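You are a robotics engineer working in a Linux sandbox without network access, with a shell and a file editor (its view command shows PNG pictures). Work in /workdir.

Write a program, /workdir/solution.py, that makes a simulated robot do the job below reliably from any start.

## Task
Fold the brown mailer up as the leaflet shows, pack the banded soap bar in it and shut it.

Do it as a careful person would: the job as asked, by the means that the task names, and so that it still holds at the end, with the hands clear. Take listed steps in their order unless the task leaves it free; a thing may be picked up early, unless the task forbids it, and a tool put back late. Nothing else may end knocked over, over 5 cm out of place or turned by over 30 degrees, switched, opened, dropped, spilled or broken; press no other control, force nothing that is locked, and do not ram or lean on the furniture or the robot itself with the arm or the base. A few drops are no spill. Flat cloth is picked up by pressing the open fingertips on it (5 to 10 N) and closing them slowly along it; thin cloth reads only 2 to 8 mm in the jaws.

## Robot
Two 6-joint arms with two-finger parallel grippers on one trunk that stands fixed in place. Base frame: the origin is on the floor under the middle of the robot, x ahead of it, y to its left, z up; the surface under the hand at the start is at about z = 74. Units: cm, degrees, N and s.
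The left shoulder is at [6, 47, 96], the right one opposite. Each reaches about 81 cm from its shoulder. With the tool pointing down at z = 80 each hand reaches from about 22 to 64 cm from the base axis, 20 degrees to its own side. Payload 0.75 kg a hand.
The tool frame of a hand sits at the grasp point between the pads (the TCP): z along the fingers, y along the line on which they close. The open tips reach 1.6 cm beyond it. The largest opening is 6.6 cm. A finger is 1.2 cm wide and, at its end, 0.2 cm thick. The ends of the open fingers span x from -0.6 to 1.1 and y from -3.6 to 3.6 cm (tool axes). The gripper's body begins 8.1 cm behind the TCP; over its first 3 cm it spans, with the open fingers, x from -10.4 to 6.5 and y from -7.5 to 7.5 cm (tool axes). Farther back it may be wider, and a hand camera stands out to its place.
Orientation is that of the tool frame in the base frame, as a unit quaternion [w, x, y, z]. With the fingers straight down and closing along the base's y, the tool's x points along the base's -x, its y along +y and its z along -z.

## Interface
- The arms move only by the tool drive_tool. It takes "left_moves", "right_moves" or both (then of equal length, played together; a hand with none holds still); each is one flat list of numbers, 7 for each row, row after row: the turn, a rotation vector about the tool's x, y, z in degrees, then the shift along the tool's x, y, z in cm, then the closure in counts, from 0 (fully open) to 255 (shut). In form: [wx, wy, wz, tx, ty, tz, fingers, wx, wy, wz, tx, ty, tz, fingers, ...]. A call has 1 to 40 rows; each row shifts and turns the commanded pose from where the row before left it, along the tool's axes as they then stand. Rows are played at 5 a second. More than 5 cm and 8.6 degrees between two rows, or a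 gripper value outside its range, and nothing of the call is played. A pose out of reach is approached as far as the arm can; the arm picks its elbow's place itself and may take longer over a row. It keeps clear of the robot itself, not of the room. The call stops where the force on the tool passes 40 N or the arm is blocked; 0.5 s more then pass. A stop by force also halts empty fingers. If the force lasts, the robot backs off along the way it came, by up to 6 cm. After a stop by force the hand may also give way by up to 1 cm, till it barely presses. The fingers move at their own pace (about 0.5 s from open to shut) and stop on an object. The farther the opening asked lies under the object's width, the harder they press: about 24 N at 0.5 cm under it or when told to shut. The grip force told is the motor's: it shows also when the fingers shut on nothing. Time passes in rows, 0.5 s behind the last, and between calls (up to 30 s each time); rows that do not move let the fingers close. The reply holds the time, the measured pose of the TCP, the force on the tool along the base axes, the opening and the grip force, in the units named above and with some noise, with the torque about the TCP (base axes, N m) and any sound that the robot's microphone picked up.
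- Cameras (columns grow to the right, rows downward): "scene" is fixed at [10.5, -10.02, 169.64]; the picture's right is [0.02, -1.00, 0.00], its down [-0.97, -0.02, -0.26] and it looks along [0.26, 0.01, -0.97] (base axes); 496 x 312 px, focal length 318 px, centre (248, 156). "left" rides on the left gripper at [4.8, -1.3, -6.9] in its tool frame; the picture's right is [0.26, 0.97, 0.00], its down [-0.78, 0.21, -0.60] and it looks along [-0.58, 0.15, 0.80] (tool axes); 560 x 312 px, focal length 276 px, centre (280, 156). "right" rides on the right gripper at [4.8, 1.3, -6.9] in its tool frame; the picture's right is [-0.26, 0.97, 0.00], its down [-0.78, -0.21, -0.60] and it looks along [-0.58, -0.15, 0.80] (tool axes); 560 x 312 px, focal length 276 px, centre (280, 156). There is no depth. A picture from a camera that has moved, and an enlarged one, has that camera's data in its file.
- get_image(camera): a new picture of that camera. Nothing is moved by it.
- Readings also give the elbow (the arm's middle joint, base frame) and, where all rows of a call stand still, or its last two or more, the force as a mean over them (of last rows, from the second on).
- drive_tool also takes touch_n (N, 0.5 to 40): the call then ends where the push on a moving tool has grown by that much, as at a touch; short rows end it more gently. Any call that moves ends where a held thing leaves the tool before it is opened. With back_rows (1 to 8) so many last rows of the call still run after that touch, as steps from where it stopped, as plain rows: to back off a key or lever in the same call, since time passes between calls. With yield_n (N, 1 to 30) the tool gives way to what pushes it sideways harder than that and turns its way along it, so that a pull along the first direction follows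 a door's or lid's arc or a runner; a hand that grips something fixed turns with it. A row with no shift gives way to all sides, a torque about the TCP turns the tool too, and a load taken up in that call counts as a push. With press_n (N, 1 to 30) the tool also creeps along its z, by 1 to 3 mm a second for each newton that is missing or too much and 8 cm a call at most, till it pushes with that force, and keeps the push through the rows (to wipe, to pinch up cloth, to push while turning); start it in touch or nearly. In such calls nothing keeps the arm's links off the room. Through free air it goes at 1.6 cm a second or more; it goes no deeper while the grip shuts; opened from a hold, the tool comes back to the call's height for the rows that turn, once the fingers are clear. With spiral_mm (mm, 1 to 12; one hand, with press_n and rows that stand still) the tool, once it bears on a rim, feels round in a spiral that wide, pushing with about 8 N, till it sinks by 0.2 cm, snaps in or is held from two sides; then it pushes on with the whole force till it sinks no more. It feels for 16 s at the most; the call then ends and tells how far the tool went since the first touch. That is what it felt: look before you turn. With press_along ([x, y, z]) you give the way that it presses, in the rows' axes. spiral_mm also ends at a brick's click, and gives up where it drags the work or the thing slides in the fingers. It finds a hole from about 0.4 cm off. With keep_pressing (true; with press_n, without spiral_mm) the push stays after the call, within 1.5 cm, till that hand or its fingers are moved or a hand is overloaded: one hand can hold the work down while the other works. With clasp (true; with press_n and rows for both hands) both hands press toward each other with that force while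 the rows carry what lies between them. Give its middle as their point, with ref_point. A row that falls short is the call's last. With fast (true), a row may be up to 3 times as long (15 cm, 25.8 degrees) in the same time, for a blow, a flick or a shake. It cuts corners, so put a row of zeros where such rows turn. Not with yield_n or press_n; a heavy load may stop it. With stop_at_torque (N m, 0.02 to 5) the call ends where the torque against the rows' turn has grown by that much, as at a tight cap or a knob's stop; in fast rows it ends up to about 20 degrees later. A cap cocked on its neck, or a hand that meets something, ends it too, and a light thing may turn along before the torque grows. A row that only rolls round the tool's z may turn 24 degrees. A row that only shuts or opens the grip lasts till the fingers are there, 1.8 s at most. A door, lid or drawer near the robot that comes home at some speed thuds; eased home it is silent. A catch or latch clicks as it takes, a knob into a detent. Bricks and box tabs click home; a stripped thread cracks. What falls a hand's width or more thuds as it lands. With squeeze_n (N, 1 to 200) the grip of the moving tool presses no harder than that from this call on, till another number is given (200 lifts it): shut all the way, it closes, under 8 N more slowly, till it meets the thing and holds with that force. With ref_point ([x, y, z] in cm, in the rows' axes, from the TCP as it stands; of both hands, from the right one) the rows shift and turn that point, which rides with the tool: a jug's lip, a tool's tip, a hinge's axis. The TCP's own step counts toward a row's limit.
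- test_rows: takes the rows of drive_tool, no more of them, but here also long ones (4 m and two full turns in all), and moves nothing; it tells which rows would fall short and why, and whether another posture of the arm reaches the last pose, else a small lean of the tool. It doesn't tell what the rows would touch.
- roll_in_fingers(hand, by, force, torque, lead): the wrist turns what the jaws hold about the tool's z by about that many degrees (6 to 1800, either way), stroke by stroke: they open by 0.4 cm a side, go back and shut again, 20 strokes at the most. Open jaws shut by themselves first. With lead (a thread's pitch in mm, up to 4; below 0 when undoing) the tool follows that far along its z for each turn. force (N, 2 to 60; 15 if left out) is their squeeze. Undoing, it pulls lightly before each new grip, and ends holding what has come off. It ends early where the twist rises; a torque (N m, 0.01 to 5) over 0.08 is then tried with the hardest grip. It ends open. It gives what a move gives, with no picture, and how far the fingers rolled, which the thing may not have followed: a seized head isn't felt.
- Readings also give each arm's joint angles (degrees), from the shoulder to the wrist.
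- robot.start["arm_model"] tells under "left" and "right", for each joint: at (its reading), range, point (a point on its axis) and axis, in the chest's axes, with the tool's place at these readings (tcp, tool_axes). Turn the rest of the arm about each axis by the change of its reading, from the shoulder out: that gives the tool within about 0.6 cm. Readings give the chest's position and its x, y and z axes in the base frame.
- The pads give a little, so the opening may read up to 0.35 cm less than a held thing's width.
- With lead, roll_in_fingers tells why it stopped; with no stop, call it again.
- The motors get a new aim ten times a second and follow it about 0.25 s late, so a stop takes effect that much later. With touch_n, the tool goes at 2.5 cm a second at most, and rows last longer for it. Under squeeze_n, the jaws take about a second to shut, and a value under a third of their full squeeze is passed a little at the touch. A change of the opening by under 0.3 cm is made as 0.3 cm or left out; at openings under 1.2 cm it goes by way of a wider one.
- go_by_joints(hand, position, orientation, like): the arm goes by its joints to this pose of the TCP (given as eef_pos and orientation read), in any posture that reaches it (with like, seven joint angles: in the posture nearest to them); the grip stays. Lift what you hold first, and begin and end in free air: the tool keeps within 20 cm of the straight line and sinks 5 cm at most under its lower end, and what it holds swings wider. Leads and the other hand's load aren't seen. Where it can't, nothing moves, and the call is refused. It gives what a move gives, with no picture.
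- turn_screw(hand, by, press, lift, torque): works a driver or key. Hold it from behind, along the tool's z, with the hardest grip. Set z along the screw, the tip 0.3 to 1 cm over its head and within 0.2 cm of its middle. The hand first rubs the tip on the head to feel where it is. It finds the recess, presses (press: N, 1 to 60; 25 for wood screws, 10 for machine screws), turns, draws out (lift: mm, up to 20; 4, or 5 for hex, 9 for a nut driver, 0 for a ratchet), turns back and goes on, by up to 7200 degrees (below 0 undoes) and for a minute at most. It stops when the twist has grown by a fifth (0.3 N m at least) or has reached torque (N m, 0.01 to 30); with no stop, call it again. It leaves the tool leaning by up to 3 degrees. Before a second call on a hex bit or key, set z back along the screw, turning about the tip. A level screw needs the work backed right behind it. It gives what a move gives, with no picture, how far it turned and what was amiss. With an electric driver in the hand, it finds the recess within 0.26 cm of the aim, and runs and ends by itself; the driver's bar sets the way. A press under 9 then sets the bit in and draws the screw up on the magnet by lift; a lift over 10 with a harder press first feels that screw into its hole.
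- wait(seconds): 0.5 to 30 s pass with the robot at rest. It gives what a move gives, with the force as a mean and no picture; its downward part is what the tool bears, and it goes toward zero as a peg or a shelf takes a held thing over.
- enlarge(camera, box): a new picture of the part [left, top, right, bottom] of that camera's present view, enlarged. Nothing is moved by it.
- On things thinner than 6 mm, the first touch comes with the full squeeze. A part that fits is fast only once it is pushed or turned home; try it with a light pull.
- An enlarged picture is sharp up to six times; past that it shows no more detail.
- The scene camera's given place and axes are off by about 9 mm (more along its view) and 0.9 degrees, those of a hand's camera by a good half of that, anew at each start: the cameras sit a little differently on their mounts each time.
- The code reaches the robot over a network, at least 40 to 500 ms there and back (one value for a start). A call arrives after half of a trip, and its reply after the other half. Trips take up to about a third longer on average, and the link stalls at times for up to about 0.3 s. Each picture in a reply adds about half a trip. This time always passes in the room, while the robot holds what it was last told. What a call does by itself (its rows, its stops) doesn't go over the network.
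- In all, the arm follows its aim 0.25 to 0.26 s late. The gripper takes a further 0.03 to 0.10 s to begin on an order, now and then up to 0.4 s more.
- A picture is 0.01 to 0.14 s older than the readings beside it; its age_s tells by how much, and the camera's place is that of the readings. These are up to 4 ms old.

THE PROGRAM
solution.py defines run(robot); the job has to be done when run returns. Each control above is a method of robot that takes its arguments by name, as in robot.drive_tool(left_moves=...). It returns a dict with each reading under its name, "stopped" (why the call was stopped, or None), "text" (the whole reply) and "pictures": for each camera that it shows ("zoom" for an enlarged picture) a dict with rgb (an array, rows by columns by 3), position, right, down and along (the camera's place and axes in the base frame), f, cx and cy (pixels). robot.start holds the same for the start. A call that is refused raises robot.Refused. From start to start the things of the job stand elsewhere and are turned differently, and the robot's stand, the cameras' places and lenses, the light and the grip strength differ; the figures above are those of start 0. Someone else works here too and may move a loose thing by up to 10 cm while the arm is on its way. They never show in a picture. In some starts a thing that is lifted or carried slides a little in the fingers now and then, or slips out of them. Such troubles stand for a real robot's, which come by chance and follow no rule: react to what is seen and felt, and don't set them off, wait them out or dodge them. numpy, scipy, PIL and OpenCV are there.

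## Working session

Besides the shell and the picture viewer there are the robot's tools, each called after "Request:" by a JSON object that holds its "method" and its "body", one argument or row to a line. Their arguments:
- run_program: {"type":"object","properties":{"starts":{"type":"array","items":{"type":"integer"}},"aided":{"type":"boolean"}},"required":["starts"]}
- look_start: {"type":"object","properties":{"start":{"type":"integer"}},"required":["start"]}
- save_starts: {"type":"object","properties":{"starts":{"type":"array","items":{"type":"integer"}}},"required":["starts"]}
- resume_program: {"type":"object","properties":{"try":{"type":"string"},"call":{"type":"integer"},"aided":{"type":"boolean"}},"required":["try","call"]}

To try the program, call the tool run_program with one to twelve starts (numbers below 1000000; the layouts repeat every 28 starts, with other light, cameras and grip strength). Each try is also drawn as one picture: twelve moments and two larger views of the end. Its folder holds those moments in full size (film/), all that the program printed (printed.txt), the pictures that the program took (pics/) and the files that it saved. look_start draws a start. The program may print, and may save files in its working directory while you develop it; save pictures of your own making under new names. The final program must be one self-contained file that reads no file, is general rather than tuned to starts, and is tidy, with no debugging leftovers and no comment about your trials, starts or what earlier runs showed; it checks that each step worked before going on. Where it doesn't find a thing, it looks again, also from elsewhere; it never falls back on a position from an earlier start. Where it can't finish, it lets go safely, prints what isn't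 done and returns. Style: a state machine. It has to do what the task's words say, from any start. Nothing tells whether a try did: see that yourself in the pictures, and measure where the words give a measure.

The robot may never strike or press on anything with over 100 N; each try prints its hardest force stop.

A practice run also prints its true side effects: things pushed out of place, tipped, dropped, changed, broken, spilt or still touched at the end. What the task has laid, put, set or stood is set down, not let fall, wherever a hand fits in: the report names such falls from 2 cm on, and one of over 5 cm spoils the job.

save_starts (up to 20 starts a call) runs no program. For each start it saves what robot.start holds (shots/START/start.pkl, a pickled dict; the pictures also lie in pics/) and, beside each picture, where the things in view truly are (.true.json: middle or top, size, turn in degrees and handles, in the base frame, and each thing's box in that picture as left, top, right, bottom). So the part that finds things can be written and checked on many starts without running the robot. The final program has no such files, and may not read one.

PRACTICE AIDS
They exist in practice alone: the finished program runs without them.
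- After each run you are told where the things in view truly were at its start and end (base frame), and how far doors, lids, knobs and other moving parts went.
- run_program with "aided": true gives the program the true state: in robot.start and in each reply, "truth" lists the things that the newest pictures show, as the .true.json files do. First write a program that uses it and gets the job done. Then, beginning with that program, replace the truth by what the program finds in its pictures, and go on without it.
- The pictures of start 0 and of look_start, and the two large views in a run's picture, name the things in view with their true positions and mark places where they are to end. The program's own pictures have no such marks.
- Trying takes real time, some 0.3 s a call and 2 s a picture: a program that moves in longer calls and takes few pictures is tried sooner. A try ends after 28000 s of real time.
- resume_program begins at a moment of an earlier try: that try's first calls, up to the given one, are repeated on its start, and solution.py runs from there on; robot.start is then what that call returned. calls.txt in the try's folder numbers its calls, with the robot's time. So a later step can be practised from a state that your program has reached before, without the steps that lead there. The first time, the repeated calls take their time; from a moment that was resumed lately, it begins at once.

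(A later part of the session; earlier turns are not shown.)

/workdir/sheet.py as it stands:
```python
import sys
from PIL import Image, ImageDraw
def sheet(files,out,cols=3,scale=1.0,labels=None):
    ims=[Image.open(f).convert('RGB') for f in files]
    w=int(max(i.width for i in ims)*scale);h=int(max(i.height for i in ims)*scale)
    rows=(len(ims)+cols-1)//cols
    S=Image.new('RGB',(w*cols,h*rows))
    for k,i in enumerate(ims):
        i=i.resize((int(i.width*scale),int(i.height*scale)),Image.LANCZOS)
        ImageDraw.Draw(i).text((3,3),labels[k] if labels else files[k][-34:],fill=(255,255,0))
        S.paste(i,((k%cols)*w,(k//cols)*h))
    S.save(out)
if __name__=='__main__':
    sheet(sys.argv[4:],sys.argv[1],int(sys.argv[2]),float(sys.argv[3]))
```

```bash
cd /workdir && for s in 1 2 3 4 5 6 7 8; do echo "# $s"; awk '/== 1 /{p=1} /== 2 /{p=0} p' runs/097_start$s/out.txt | grep -E "pried|^\[" | cut -c1-120; done
```

```text
# 1
[2] look 134s [35.9  1.4  5.2] fit 0.99  | off [ 0.1 -0.  -0.9]  
[3] look 159s [35.5  1.1  9.9] fit 0.98  | off [ 0.1 -0.  -0.2]  
  .4 pried r miss [ 1.3 -0.3 -0.6] F [-8 13 -4] gap 5.3 | [1.  0.1 4.2]  front=12
  .5 pried r miss [ 4.  -1.5 -0.2] F [ 1  1 -4] gap 5.05 | [0.7 0.  4.2]  
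  .6 pried r miss [ 0.8 -0.1 -0.3] F [-6  5 -4] gap 5.18 | [ 0.7 -0.1  5.2]  front=42
[7] look 234s [36.5  1.  14.2] fit 0.99 front=16 | off [ 0.2 -0.1 -0.9]  
[8] look 270s [35.5  1.1 11. ] fit 0.99 front=17 | off [ 0.1 -0.1 -0.1]  
  .9 pried r miss [ 2.9 -1.4 -0.4] F [ 0  4 -2] gap 5.12 | [-0.4 -0.2  4.1]  front=75
[10] look 321s [35.5  0.8 14.5] fit 0.99 front=38 | off [ 0.1 -0.  -0.6]  
# 2
[2] look 138s [35.3  0.4 10.6] fit 0.99  | off [ 0.1  0.1 -0.5]  
  .3 pried r miss [ 0.1 -0.2 -0.7] F [-13  10  -5] gap 5.36 | [-0.  -0.3  1.5]  front=12
  .4 pried r miss [ 0.2 -0.1 -0.3] F [-10   4   1] gap 5.22 | [ 0.3 -0.3  2.5]  front=36
  .5 pried r miss [ 2.6 -1.4 -0.6] F [-6 -8 -5] gap 5.08 | [-0.  -0.3  2.5]  front=69
[6] look 200s [35.5  0.2 12.9] fit 0.99 front=34 | off [ 0.2  0.  -0.2]  
# 3
[2] look 136s [35.5  1.4  6.8] fit 0.99  | off [0.  0.  0.2]  
  .3 pried r miss [ 1.1 -0.5 -0.6] F [-16  -1  -4] gap 5.19 | [ 0.9 -0.   3.8]  front=14
  .4 pried r miss [ 4.3 -1.7 -0.2] F [-1 -1 -2] gap 4.99 | [ 0.7 -0.1  3.8]  
  .5 pried r miss [ 0.7 -0.2 -0.3] F [-12  -6  -2] gap 5.15 | [ 0.7 -0.2  3.8]  front=42
[6] look 200s [36.5  1.2 11.2] fit 0.98 front=16 | off [ 0.2  0.  -0.4]  
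[7] look 224s [35.7  1.2 10.5] fit 0.97 front=15 | off [ 0.1  0.  -0.1]  
  .8 pried r miss [ 2.9 -1.5 -0.8] F [-2  0 -5] gap 5.11 | [-0.4 -0.2  2.1]  front=74
[9] look 264s [35.8  0.9 12.4] fit 0.98 front=38 | off [ 0.1 -0.  -0.1]  
# 4
[2] look 220s [35.8  0.7 11.8] fit 1.00  | off [ 0.1 -0.1 -0.4]  
  .3 pried r miss [ 1.4 -0.7 -0.8] F [-10  13  -6] gap 5.25 | [ 1.2 -0.1  4.4]  front=11
  .4 pried r miss [ 4.  -1.7 -0.3] F [ 0 -2 -2] gap 5.04 | [ 1.1 -0.2  5.4]  
  .5 pried r miss [ 3.7 -1.5 -0.3] F [ 2  1 -3] gap 5.04 | [ 1.  -0.2  5.4]  
[6] look 278s [37.1  0.4 17. ] fit 0.98  | off [ 0.1 -0.  -0.2]  
[7] look 306s [36.2  1.1 13.3] fit 0.99  | off [ 0.1 -0.1 -1. ]  
  .8 pried r miss [ 1.2 -0.6 -0.7] F [-10   5  -5] gap 5.29 | [ 1.1 -0.2  4. ]  front=13
  .9 pried r miss [ 4.  -1.4 -0. ] F [ 4  5 -3] gap 5.02 | [ 0.9 -0.2  5. ]  
  .10 pried r miss [ 3.6 -1.3 -0. ] F [ 1  2 -3] gap 5.02 | [ 0.8 -0.2  5. ]  
[11] look 361s [37.3  0.8 17.7] fit 0.99  | off [ 0.1 -0.1 -0.6]  
[12] look 386s [36.1  1.  13. ] fit 0.99  | off [ 0.1 -0.1 -0.3]  
  .13 pried r miss [ 1.4 -0.5 -0.4] F [-12   3  -5] gap 5.29 | [ 1.1 -0.1  4.3]  front=16
  .14 pried r miss [ 1.5 -0.5 -0.2] F [-8  0 -2] gap 5.17 | [ 1.4 -0.1  5.3]  front=37
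  .15 pried r miss [ 2.8 -1.3 -0.4] F [-3 -1 -5] gap 5.08 | [ 1.2 -0.1  6.3]  front=57
[16] look 446s [37.8  0.8 18.4] fit 0.98 front=26 | off [ 0.2 -0.1 -0.8]  
# 5
[2] look 256s [35.5  0.7  9.9] fit 0.98  | off [ 0.1 -0.   0. ]  
  .3 pried r miss [ 1.4 -0.4 -0.5] F [-17  -4  -4] gap 5.21 | [ 1.2 -0.2  4. ]  front=14
  .4 pried r miss [ 4.4 -1.5 -0. ] F [ 3  4 -1] gap 4.98 | [ 1.2 -0.3  5. ]  
  .5 pried r miss [ 3.9 -1.4 -0.2] F [ 6 12 -4] gap 4.98 | [ 0.9 -0.4  5. ]  
[6] look 317s [36.9  0.5 15. ] fit 0.99  | off [ 0.1 -0.   0.2]  
[7] look 351s [36.1  0.5 13. ] fit 0.99  | off [ 0.1 -0.   0.1]  
  .8 pried r miss [ 1.3 -0.3 -0.4] F [-14  -4  -5] gap 5.21 | [1.  0.  2.9]  front=15
  .9 pried r miss [ 3.9 -1.4  0.1] F [ 1  0 -2] gap 5.01 | [ 0.8 -0.1  3.9]  
  .10 pried r miss [ 3.6 -1.5  0.1] F [ 0 -1 -2] gap 5.01 | [ 1.2 -0.3  4.9]  
[11] look 428s [37.7  0.6 17.8] fit 0.99  | off [ 0.1 -0.1 -0.1]  
[12] look 460s [36.   0.6 14. ] fit 0.99  | off [ 0.1 -0.   0.1]  
  .13 pried r miss [ 1.4 -0.3 -0.3] F [-7 11 -4] gap 5.24 | [0.9 0.  2.9]  front=18
  .14 pried r miss [ 1.5 -0.4 -0.1] F [ 0 13 -3] gap 5.12 | [ 1.  -0.2  5.9]  front=42
  .15 pried r miss [ 2.8 -1.2 -0.2] F [-1  3 -3] gap 5.07 | [ 0.6 -0.5  7.9]  front=63
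[16] look 535s [37.2  0.4 22.6] fit 0.98 front=31 | off [ 0.2 -0.1 -0.3]  
# 6
[2] look 251s [36.3 -2.5  5.7] fit 0.98  | off [-0.  -0.1  0.1]  
[3] look 287s [35.7 -2.6  9.9] fit 0.97  | off [ 0.1 -0.2  0.3]  
  .4 pried r miss [ 0.9 -0.5 -0.7] F [-15   0  -6] gap 5.29 | [0.8 0.3 2.7]  front=12
  .5 pried r miss [ 3.6 -1.2 -0.2] F [ 3  4 -4] gap 5.04 | [0.9 0.2 3.7]  
  .6 pried r miss [ 0.5 -0.1 -0.4] F [-6  9 -2] gap 5.17 | [0.8 0.1 3.7]  front=40
[7] look 353s [36.7 -2.6 14.1] fit 0.98 front=15 | off [ 0.1 -0.   0.6]  
[8] look 378s [35.5 -2.6 11.1] fit 0.97 front=15 | off [ 0.  -0.1  0.6]  
  .9 pried r miss [ 2.4 -1.3 -0.5] F [-3 -2 -5] gap 4.97 | [-0.  -0.3  1.4]  front=71
[10] look 422s [35.6 -3.  13.2] fit 0.96 front=34 | off [ 0.1 -0.1  0.7]  
# 7
[2] look 153s [35.  -3.3  9.3] fit 0.97  | off [-0.  -0.1 -0.9]  
  .3 pried r miss [ 1.2 -0.4 -0.3] F [-14  -1  -3] gap 5.26 | [0.8 0.1 3.9]  front=14
  .4 pried r miss [ 3.4 -1.3  0.2] F [ 0 -1 -2] gap 5.03 | [ 0.6 -0.1  4.9]  
  .5 pried r miss [ 3.2 -1.3  0.1] F [ 0  0 -2] gap 5.03 | [ 0.4 -0.3  4.9]  
[6] look 226s [35.6 -3.7 13.8] fit 0.97  | off [-0.1 -0.1 -0.4]  
  .7 pried r miss [ 1.1 -0.5 -0.6] F [-13  -3  -5] gap 5.21 | [0.8 0.  4.4]  front=11
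  .8 pried r miss [ 3.2 -1.1  0. ] F [ 1 -2 -3] gap 5.0 | [ 0.4 -0.2  4.4]  front=4
  .9 pried r miss [ 0.7  0.1 -0.1] F [-7  1  0] gap 5.1 | [ 0.3 -0.2  4.4]  front=48
[10] look 300s [36.1 -4.  17.8] fit 0.98 front=21 | off [ 0.  -0.1 -0.4]  
# 8
[2] look 131s [35.6  1.3  7.6] fit 0.95  | off [0.  0.1 0.2]  
  .3 pried r miss [ 1.6 -0.8 -0.7] F [-12   1  -6] gap 5.22 | [ 1.5 -0.   4.8]  front=12
  .4 pried r miss [ 4.2 -1.7  0.1] F [ 1  0 -2] gap 5.06 | [ 1.4 -0.1  5.8]  
  .5 pried r miss [ 3.9 -1.5  0. ] F [-2 -2 -3] gap 5.06 | [ 1.3 -0.2  5.8]  
[6] look 197s [37.4  1.1 14.3] fit 0.96  | off [ 0.1  0.1 -0.1]  
[7] look 226s [35.7  0.9 11.4] fit 0.96  | off [0.1 0.1 0.1]  
  .8 pried r miss [ 1.5 -0.6 -0.7] F [-11   4  -5] gap 5.22 | [1.3 0.1 3.9]  front=12
  .9 pried r miss [ 3.9 -1.5 -0. ] F [-1 -2 -3] gap 5.02 | [ 1.1 -0.1  4.9]  front=6
  .10 pried r miss [ 1.4 -0.4 -0.4] F [-3  7 -4] gap 5.09 | [ 1.1 -0.2  5.9]  front=46
[11] look 293s [37.5  1.  18.4] fit 0.98 front=19 | off [ 0.1  0.  -0. ]  
```

```bash
cd /workdir && awk '/== 2 /{p=1} p' runs/097_start7/out.txt | cut -c1-190 | head -24; awk '/== 17 /{p=1} p' runs/097_start2/out.txt | cut -c1-200 | head -12; grep -h -E "lowered| 74 " runs/097*/out.txt | cut -c1-130
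```

```text
== 2 fold the front wall up 
   confirm [-0.06  0.1   0.08] 0.95
[11] look 329s [35.5 -3.3 12.3] fit 0.98 front=22 | off [ 0.1 -0.1 -0.9]  
   confirm [-0.04  0.1  -0.01] 0.97
  .12 swept r miss [-0.5 -0.2 -0.1] F [-8 -7  6] gap 2.65 | [ 0.1 -0.   0.9]  front=138 Lfe=-7 Rfe=-7
[13] look 372s [35.6 -3.2 13.2] fit 0.99 front=80 | off [ 0. -0. -0.]  
== 3 raise the back wall 
   confirm [-0.01  0.24  0.02] 0.91
  .14 half l miss [-0.  -0.2  0.2] F [ 3 -2 -1] gap 6.59 | [-0.  -0.3 -1. ]  back=26 front=80
  .15 143 l miss [ 0.2  0.  -0.2] F [1 1 0] gap 6.59 | [-0.  -0.4 -1. ]  back=138 front=80 lid=17 Rbe=-4
[16] look 475s [35.5 -3.9 11.3] fit 0.97 back=78 front=80 lid=7 | off [-0.  -0.1 -0.9]  
== 4 crease the back wall 
   confirm [-0.01  0.02  0.06] 0.95
  .17 pressed l miss [-2.  -1.9  1.6] F [-8  9 17] gap 0.0 | [0.  0.1 0.9]  back=153 front=62 Lbe=-48 lid=8 Rbe=-48
[18] look 534s [35.2 -4.2 12.4] fit 0.96 back=92 front=64 Lbe=-23 lid=8 Rbe=-23 | off [-0.  -0.1 -0.8]  
== 5 fold the left ears in 
   confirm [ 0.02 -0.07  0.06] 0.94
  .19 left back ear l miss [ 0.3 -0.3  0.3] F [-1  1  0] gap 0.0 | [0.  0.2 0.8]  back=83 front=64 Lbe=144 lid=7 Rbe=-23
  .20 left front ear l miss [-0.7 -0.3 -0. ] F [-1  1  0] gap 0.0 | [ 0.2 -0.1 -0.2]  back=83 front=40 Lbe=84 lid=7 Rbe=-23
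[21] look 636s [35.3 -4.4 12.1] fit 0.97 back=82 front=41 Lbe=87 lid=8 Rbe=-24 | off [ 0.  -0.1 -0.1]  
== 5 fold the left ears in (try 1)
   confirm [-0.   -0.07 -0.01] 0.95
  .22 left front ear l miss [-0.5 -0.2 -0. ] F [ 0  0 -1] gap 0.0 | [0.2 0.3 0.1]  back=83 front=24 Lbe=84 lid=7 Rbe=-23
[23] look 701s [35.3 -4.5 11.8] fit 0.98 back=82 front=23 Lbe=88 lid=8 Rbe=-23 | off [ 0.  -0.1 -0.4]  
== 17 bring the lid forward 
   confirm [-0.02  0.02  0.22] 0.96
  .54 lowered r miss [ 0.5 -0.5 -0.1] F [ 5  2 -2] gap 0.0 l miss [-0.6 -0.3 -0.3] F [ 4 -5  5] gap 5.36 | [-1.3 -0.1 -6. ]  Lbe=89 Lfe=89 Li=85 Lo=90 Lt=95 Lw=94 lid=44 Rw=93 tuck=66
[55] look 1261s [31.8 -2.6 -7.6] fit 0.86 back=89 front=89 Lw=95 lid=15 Rw=99 tuck=63 | off [ 0.   0.  -0.7]  Lt-14 Li+14 Rw+5
== 18 shut the lid 
   confirm [ 1.31 -0.87 -5.49] 0.93
TROUBLE shut the lid the mailer has been moved
  .56 trouble  | [ 1.3 -1.  -5.3]  back=90 front=90 Lbe=89 Lfe=89 Li=85 Lo=90 Lt=94 Lw=88 lid=12 tuck=66
[57] look 1294s [ 33.1  -3.5 -13. ] fit 0.91 back=89 front=89 Lw=92 lid=13 Rw=97 tuck=53 | off [ 0.1  0.  -0.1]  tuck-12 Lt-13 Li+14
== 18 shut the lid (try 1)
   confirm [ 1.31 -0.79 -5.5 ] 0.91
TROUBLE shut the lid the mailer has been moved
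  .54 lowered r miss [ 0.2 -0.3 -0.4] F [8 5 0] gap 0.0 l miss [-0.4 -0.  -0.2] F [ 2 -2  5] gap 5.12 | [-0.   0.   0.3]  Lbe=89 L
  .57 74 r miss [-0.5 -0.  -0.4] F [ 0 -4  1] gap 6.6 l miss [-0.3  0.2 -0.2] F [-1 -1  2] gap 5.12 | [0.4 0.4 5.4]  back=91 front
  .54 lowered r miss [ 0.5 -0.5 -0.1] F [ 5  2 -2] gap 0.0 l miss [-0.6 -0.3 -0.3] F [ 4 -5  5] gap 5.36 | [-1.3 -0.1 -6. ]  Lbe=8
  .54 lowered r miss [0.  0.1 0.2] F [-4 -3 -1] gap 0.0 l miss [-0.3 -0.2 -0.2] F [ 3 -4  7] gap 5.3 | [-0.3  0.  -1.7]  Lbe=89 Lf
  .57 74 r miss [ 0.1 -1.1 -1.9] F [5 6 2] gap 6.59 l miss [-0.1 -0.1 -0. ] F [-1  0  0] gap 5.3 | [ 0.1 -0.5  1. ]  front=89 Lbe=
  .67 lowered r miss [ 0.2 -0.2  0.2] F [2 0 0] gap 0.0 l miss [-0.3 -0.1 -0.2] F [ 0 -3 10] gap 5.17 | [-0.1  0.1  0.1]  Lbe=89 L
  .70 74 r miss [0.1 0.1 0. ] F [5 6 2] gap 6.59 l miss [-0.2  0.  -0.1] F [ 0 -2  9] gap 5.17 | [0.  0.1 1.2]  back=91 front=89 L
  .62 lowered r miss [0.3 0.1 0.2] F [-1 -2  1] gap 0.0 l miss [-0.2 -0.1 -0.2] F [ 2 -4  6] gap 5.1 | [-0.2  0.1  0.1]  Lbe=89 Lf
  .65 74 r miss [ 0.1 -0.2 -0.3] F [-2 -5  1] gap 6.61 l miss [-0.  -0.  -0.2] F [ 1 -2  8] gap 5.1 | [0.  0.1 0.3]  back=91 front
  .57 lowered r miss [ 0.4  0.  -0. ] F [ 1 -1  1] gap 0.0 l miss [-0.1 -0.  -0.3] F [ 4 -6  4] gap 5.1 | [-0.3  0.2 -0.6]  Lbe=89
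  .60 74 r miss [ 0.1 -1.  -1. ] F [-1 -1  1] gap 6.6 l miss [-0.3  0.  -0.2] F [-2  0  2] gap 5.1 | [-0.7 -0.5  0.5]  back=91 fro
  .57 lowered r miss [ 0.1 -0.3 -0. ] F [-2 -2  0] gap 0.0 l miss [-0.1  0.1 -0.1] F [2 0 8] gap 5.38 | [-0.   0.  -0.1]  Lw=94 li
  .60 74 r miss [ 0.2 -0.1 -0.1] F [6 7 1] gap 6.59 l miss [ 0.  -0.  -0.2] F [ 1 -2  8] gap 5.38 | [ 0.1  0.1 -0. ]  back=91 fron
```

```bash
cd /workdir && awk '/== 8 /{p=1} /== 9 /{p=0} p' runs/097_start8/out.txt | cut -c1-200; awk '/== 9 /{p=1} /== 11 /{p=0} p' runs/097_start4/out.txt | cut -c1-200; echo; awk '/== 9 /{p=1} /== 10 /{p=0} p' runs/097_start2/out.txt | cut -c1-200; for f in runs/097*/out.txt runs/085*/out.txt; do awk '/== 4 /{p=1} /== 5 /{p=0} p' $f | grep -E "pressed|^\[" | sed -e 's/.*miss/miss/' -e 's/gap.*\]  back/back/' -e 's/.*fit/ fit/' -e 's/| off.*//' | tr '\n' ' ' | cut -c1-170; echo; done
```

```text
== 8 roll the left wall in 
   confirm [-0.06 -0.12 -0.06] 0.94
  .30 left it l miss [-0.   0.  -0.1] F [ 0 -1 -4] gap 0.0 | [-0.1  0.1  0.9]  back=88 front=88 Lbe=84 Lfe=86 lid=4 Rbe=71 Rfe=87
  .31 rolled l miss [-0.1  0.3 -0. ] F [-1 -1  1] gap 6.43 | [-0.1  0.1  0.9]  back=86 front=88 Lbe=89 Lfe=89 Li=42 Lo=88 Lt=98 lid=4 Rbe=71 Rfe=87
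  .32 squeezed l miss [0.1 0.2 0. ] F [ 2 -4  1] gap 0.86 | [-0.2  0.1  1.9]  back=86 front=88 Lbe=90 Lfe=90 Li=110 Lo=90 Lt=70 lid=4 Rbe=71 Rfe=87
   !! 800.9 {'stopped': 'stopped in row 4 (left hand): the force on the tool passed its limit at 40 N (the readings are from after the stop); the commanded pose is now the measured one', 'heard': 'cli
TROUBLE roll the left wall in stopped in row 4 (left hand): the force on the tool passed its limit at 40 N (the readings are from after the stop); the commanded pose is now the measured one
  .33 trouble  | [-0.1  0.1  1.9]  back=88 front=88 lid=4 Rbe=71 Rfe=87
[34] look 819s [35.1  1.  13.8] fit 0.94 back=89 front=89 lid=4 Rbe=85 Rfe=97 | off [0.  0.1 0.5]  Rfe+10
== 9 raise the right wall 
   confirm [-0.12  0.09  0.03] 0.93
  .40 under r miss [0.1 0.1 0.3] F [-1  0  0] gap 6.59 l miss [-0.2  0.  -0.2] F [ 1  0 -3] gap 0.19 | [-0.3  0.3  1. ] TILT 13 back=89 front=89 lid=5 Rbe=69 Rfe=86
  .41 raised r miss [ 1.1 -0.   0.9] F [-4 -5  2] gap 6.59 | [-0.3 -0.   0. ] TILT 1 back=88 front=89 lid=5 Ri=12 Ro=90 Rt=17
[42] look 1019s [ 34.9   2.9 -12.9] fit 0.92 back=89 front=89 lid=4 Rbe=74 Rfe=93 Ro=51 | off [ 0.2 -0.1 -0.1]  Rfe+6 Rt-6
== 10 roll the right wall in 
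   confirm [-0.04  0.1  -0.04] 0.87
  .43 rolled r miss [1.3 0.  0.9] F [ -5 -10   2] gap 6.59 | [-0.1  0.3  0.1]  back=88 front=88 Rbe=87 Rfe=87 Ro=69 Rt=6
  .44 squeezed r miss [1.7 0.  0.6] F [3 2 0] gap 0.48 | [ 0.2  0.7 -0.9]  back=88 front=89 Rbe=90 Rfe=90 Ro=90 Rt=6
TROUBLE roll the right wall in the right wall is not between the fingers
  .45 trouble  | [ 0.2  0.7 -0.9]  back=88 front=89 Rbe=90 Rfe=90 Ro=90 Rt=6
[46] look 1067s [ 35.4   6.6 -16.1] fit 0.86 back=89 front=89 lid=4 Rbe=77 Rfe=94 Ri=5 Ro=49 Rt=5 | off [ 0.2 -0.  -0.3]  
== 10 roll the right wall in (try 1)
   confirm [-0.05  0.2   0.05] 0.82
[47] look 1093s [ 35.6   2.9 -12.1] fit 0.95 back=89 front=89 lid=4 Rbe=79 Rfe=97 Ri=3 Ro=50 Rt=5 | off [ 0.2 -0.1 -0.3]  Rfe+10 Rbe-6
   confirm [-0.03  0.12  0.06] 0.91
  .48 rolled r miss [ 0.1 -0.3 -0.2] F [-2 -4  1] gap 6.59 | [-0.3  0.1  0.3]  back=89 front=88 Rbe=89 Rfe=89 Ri=41 Ro=89 Rt=98
  .49 squeezed r miss [ 0.1 -0.  -0.1] F [3 6 2] gap 1.43 | [-0.3  0.1 -0.7]  back=89 front=88 Rbe=90 Rfe=90 Ri=106 Ro=90 Rt=69
  .50 lifted r miss [ 0.3 -0.1 -0.1] F [0 0 1] gap 0.84 | [-0.2  0.2 -0.7]  back=89 front=88 Rbe=90 Rfe=90 Ri=111 Ro=90 Rt=69
   !! 1133.1 {'heard': 'click'}
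  .51 latched r miss [0.1 0.  0. ] F [-2 -2  4] gap 0.84 | [-0.1  0.2 -0.7]  back=89 front=88
[52] look 1149s [ 35.6   3.1 -13.1] fit 0.96 back=89 front=89 lid=5 | off [ 0.2 -0.1 -0.4]  

== 9 raise the right wall 
   confirm [-0.07  0.12  0.  ] 0.85
  .30 under r miss [-0.3 -0.1 -0.2] F [-2  0 -4] gap 6.59 l miss [-0.3 -0.1 -0.2] F [ 1 -2 -4] gap 0.22 | [-0.5  0.1  0.1] TILT 13 back=88 front=89 lid=4 Rbe=63 Rfe=86
  .31 raised r miss [-0.4 -0.  -0.3] F [-5 -6  0] gap 6.59 | [-0.3 -0.2  0.1] TILT 2 back=88 front=90 lid=4 Rbe=72 Rfe=86 Ro=6
[32] look 766s [ 35.9   1.6 -13. ] fit 0.86 back=89 front=89 lid=3 Rbe=75 Rfe=98 Ro=17 | off [ 0.2  0.1 -0.1]  Rfe+12 Ro+12 Rt-30
== 9 raise the right wall (try 1)
   confirm [ 0.04  0.16 -0.15] 0.79
  .33 under r miss [ 0.1 -0.2 -0. ] F [ 3  0 -3] gap 6.59 l miss [-0.2  0.  -0.2] F [ 2 -1 -3] gap 0.22 | [-0.4  0.2  0.1] TILT 6 back=89 front=90 Rbe=72 Rfe=86 Ro=6 Rt=30
  .34 raised r miss [-0.3 -0.  -0.2] F [-2 -3  1] gap 6.59 | [-0.2  0.2  0.1] TILT 1 front=89 lid=4 Rbe=86 Rfe=87 Ri=9 Rt=68
[35] look 815s [ 35.8   1.6 -14. ] fit 0.92 back=89 front=89 lid=3 Rbe=78 Rfe=102 Ri=15 Ro=31 Rt=24 | off [ 0.2  0.  -0.1]  Rfe+15 Rt-13 Ri+14
miss [-1.7 -1.4  1.3] F [ 2 -6 16] back=150 front=77 Lbe=-34 lid=8 Rbe=-34 Rw=-5  fit 0.89 back=90 front=77 Lbe=-17 lid=6 Rbe=-16  

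miss [-1.3 -1.7  1.3] F [ 6 -8 14] back=150 front=78 Lbe=-33 lid=7 Rbe=-33  fit 0.97 back=89 front=79 Lbe=-16 lid=4 Rbe=-15  

miss [-1.1 -1.5  1.3] F [ 4 -7 13] back=150 front=78 Lbe=-34 lid=7 Rbe=-34  fit 0.97 back=90 front=78 Lbe=-17 lid=5 Rbe=-17  

miss [-0.9 -1.2  1.2] F [ 5 -6 15] back=150 front=78 Lbe=-34 lid=7 Rbe=-34  fit 0.97 back=90 front=78 Lbe=-17 lid=6 Rbe=-16  

miss [-1.5 -1.6  1.4] F [ 0 -3 17] back=151 front=72 Lbe=-39 lid=8 Rbe=-39  fit 0.97 back=90 front=72 Lbe=-19 lid=7 Rbe=-19  

miss [-2.5 -1.8  1.6] F [-6  4 20] back=154 front=56 Lbe=-49 lid=10 Rbe=-49  fit 0.95 back=92 front=64 Lbe=-24 lid=9 Rbe=-25  

miss [-2.  -1.9  1.6] F [-8  9 17] back=153 front=62 Lbe=-48 lid=8 Rbe=-48  fit 0.96 back=92 front=64 Lbe=-23 lid=8 Rbe=-23  

miss [-1.3 -1.7  1.3] F [-3  2 14] back=150 front=76 Lbe=-33 lid=8 Rbe=-33  fit 0.96 back=90 front=76 Lbe=-16 lid=5 Rbe=-15  

miss [-1.7 -1.6  1.3] F [-5  5 17] back=152 front=70 Lbe=-42 lid=7 Rbe=-42  fit 0.93 back=91 front=70 Lbe=-20 lid=7 Rbe=-19  

miss [-1.2 -1.3  1.2] F [-1 -1 14] back=150 front=79 Lbe=-33 lid=7 Rbe=-33  fit 0.93 back=93 front=79 Lbe=-18 Rbe=-17  

miss [-0.8 -1.1  1. ] F [ 0 -1 13] back=150 front=79 Lbe=-35 lid=5 Rbe=-35  fit 0.95 back=90 front=79 Lbe=-18 lid=3 Rbe=-18  


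miss [-1.7 -1.7  1.5] F [ 4 -8 18] back=150 front=74 Lbe=-37 lid=8 Rbe=-37  fit 0.96 back=90 front=74 Lbe=-18 lid=7 Rbe=-18  

miss [-1.3 -1.5  1.2] F [-2  0 14] back=150 front=77 Lbe=-34 lid=7 Rbe=-34 Rw=-4  fit 0.93 back=89 front=77 Lbe=-17 lid=5 Rbe=-16  
```

```bash
cd /workdir && for f in runs/097*/out.txt; do grep -E "right back ear r" $f | sed -e 's/.*miss/miss/' | cut -c1-120; awk '/== 9 /{p=1} p' $f | grep -m2 -E "under|raised" | sed -e 's/ F .*|/ |/' | cut -c1-150; done; python3 sheet.py /tmp/s.png 3 1.1 runs/097_start4/v_041* runs/097_start4/v_043* runs/097_start4/v_048* runs/097_start2/v_030* runs/097_start2/v_031* runs/097_start2/v_*right\ back*
```

```text
miss [-1.4  0.6 -0.8] F [ 4  4 -4] gap 0.0 | [-0.2  0.1  0.6]  back=83 front=73 Lbe=78 Lfe=88 lid=4 Rbe=137 Rw=-5
  .34 under r miss [ 0.1 -0.1 -0. ] | [-0.1  0.5  1.1] TILT 13 back=88 front=89 lid=5 Rbe=73 Rfe=89
  .35 raised r miss [-0.  -0.1 -0.5] | [-0.1  0.3  1.1] TILT 1 front=89 lid=5 Rfe=90 Ri=12 Ro=90 Rt=20 Rw=-5
miss [-1.5  0.5 -0.8] F [ 1  2 -3] gap 0.0 | [-0.1 -0.1 -0.2]  back=81 front=80 Lbe=80 Lfe=86 lid=3 Rbe=136
  .30 under r miss [-0.3 -0.1 -0.2] | [-0.5  0.1  0.1] TILT 13 back=88 front=89 lid=4 Rbe=63 Rfe=86
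  .31 raised r miss [-0.4 -0.  -0.3] | [-0.3 -0.2  0.1] TILT 2 back=88 front=90 lid=4 Rbe=72 Rfe=86 Ro=6
miss [-2.3  1.  -1.3] F [ 5  6 -6] gap 0.0 | [-0.  -0.1  0.1]  back=84 front=72 Lbe=82 Lfe=85 lid=3 Rbe=130
  .31 under r miss [0.1 0.1 0.2] | [-0.2  0.3  1.3] TILT 12 back=89 front=89 lid=4 Rbe=66 Rfe=88
  .32 raised r miss [ 1.8 -0.3  0.7] | [-0.   0.2  2.3]  front=89 lid=4 Rbe=90 Ri=11 Ro=90 Rt=13
miss [-2.5  1.3 -0.8] F [ 4  5 -3] gap 0.0 | [-0.1  0.   0.4]  back=81 front=73 Lbe=81 Lfe=86 lid=4 Rbe=129
  .40 under r miss [0.1 0.1 0.3] | [-0.3  0.3  1. ] TILT 13 back=89 front=89 lid=5 Rbe=69 Rfe=86
  .41 raised r miss [ 1.1 -0.   0.9] | [-0.3 -0.   0. ] TILT 1 back=88 front=89 lid=5 Ri=12 Ro=90 Rt=17
miss [-2.1  1.  -0.6] F [ 2  1 -3] gap 0.0 | [-0.2  0.  -1. ]  back=84 front=72 Lbe=81 Lfe=86 lid=5 Rbe=134
  .40 under r miss [-0.1 -0.1  0. ] | [0.2 0.6 1.1] TILT 13 back=89 front=89 lid=6 Rbe=71 Rfe=90
  .41 raised r miss [ 0.3 -0.2  0.1] | [0.3 0.3 1.1]  front=89 lid=6 Rfe=90 Ri=12 Ro=90 Rt=14
miss [-2.4  1.2 -1.1] F [ 4  4 -4] gap 0.0 | [-0.1  0.2 -1.3]  back=86 front=69 Lbe=80 Lfe=86 lid=5 Rbe=131
  .33 under r miss [0.  0.2 0.1] | [ 0.1  0.4 -0.6] TILT 12 back=89 front=89 lid=6 Rbe=68 Rfe=89
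  .34 raised r miss [ 1.  -0.2  0.6] | [0.2 0.1 0.4] TILT 2 front=89 lid=6 Rbe=90 Ri=12 Ro=90 Rt=16
miss [-2.1  0.8 -0.9] F [ 1  4 -4] gap 0.0 | [-0.2  0.  -0.5]  back=88 front=75 Lbe=80 Lfe=86 lid=3 Rbe=134
  .36 under r miss [ 0.  -0.1 -0.1] | [ 0.1  0.1 -0.6] TILT 13 back=89 front=89 lid=4 Rbe=71 Rfe=87
  .37 raised r miss [ 0.  -0.1 -0.1] | [-0.1  0.  -0.6] TILT 1 front=89 lid=4 Rbe=90 Ri=12 Ro=90 Rt=18
```

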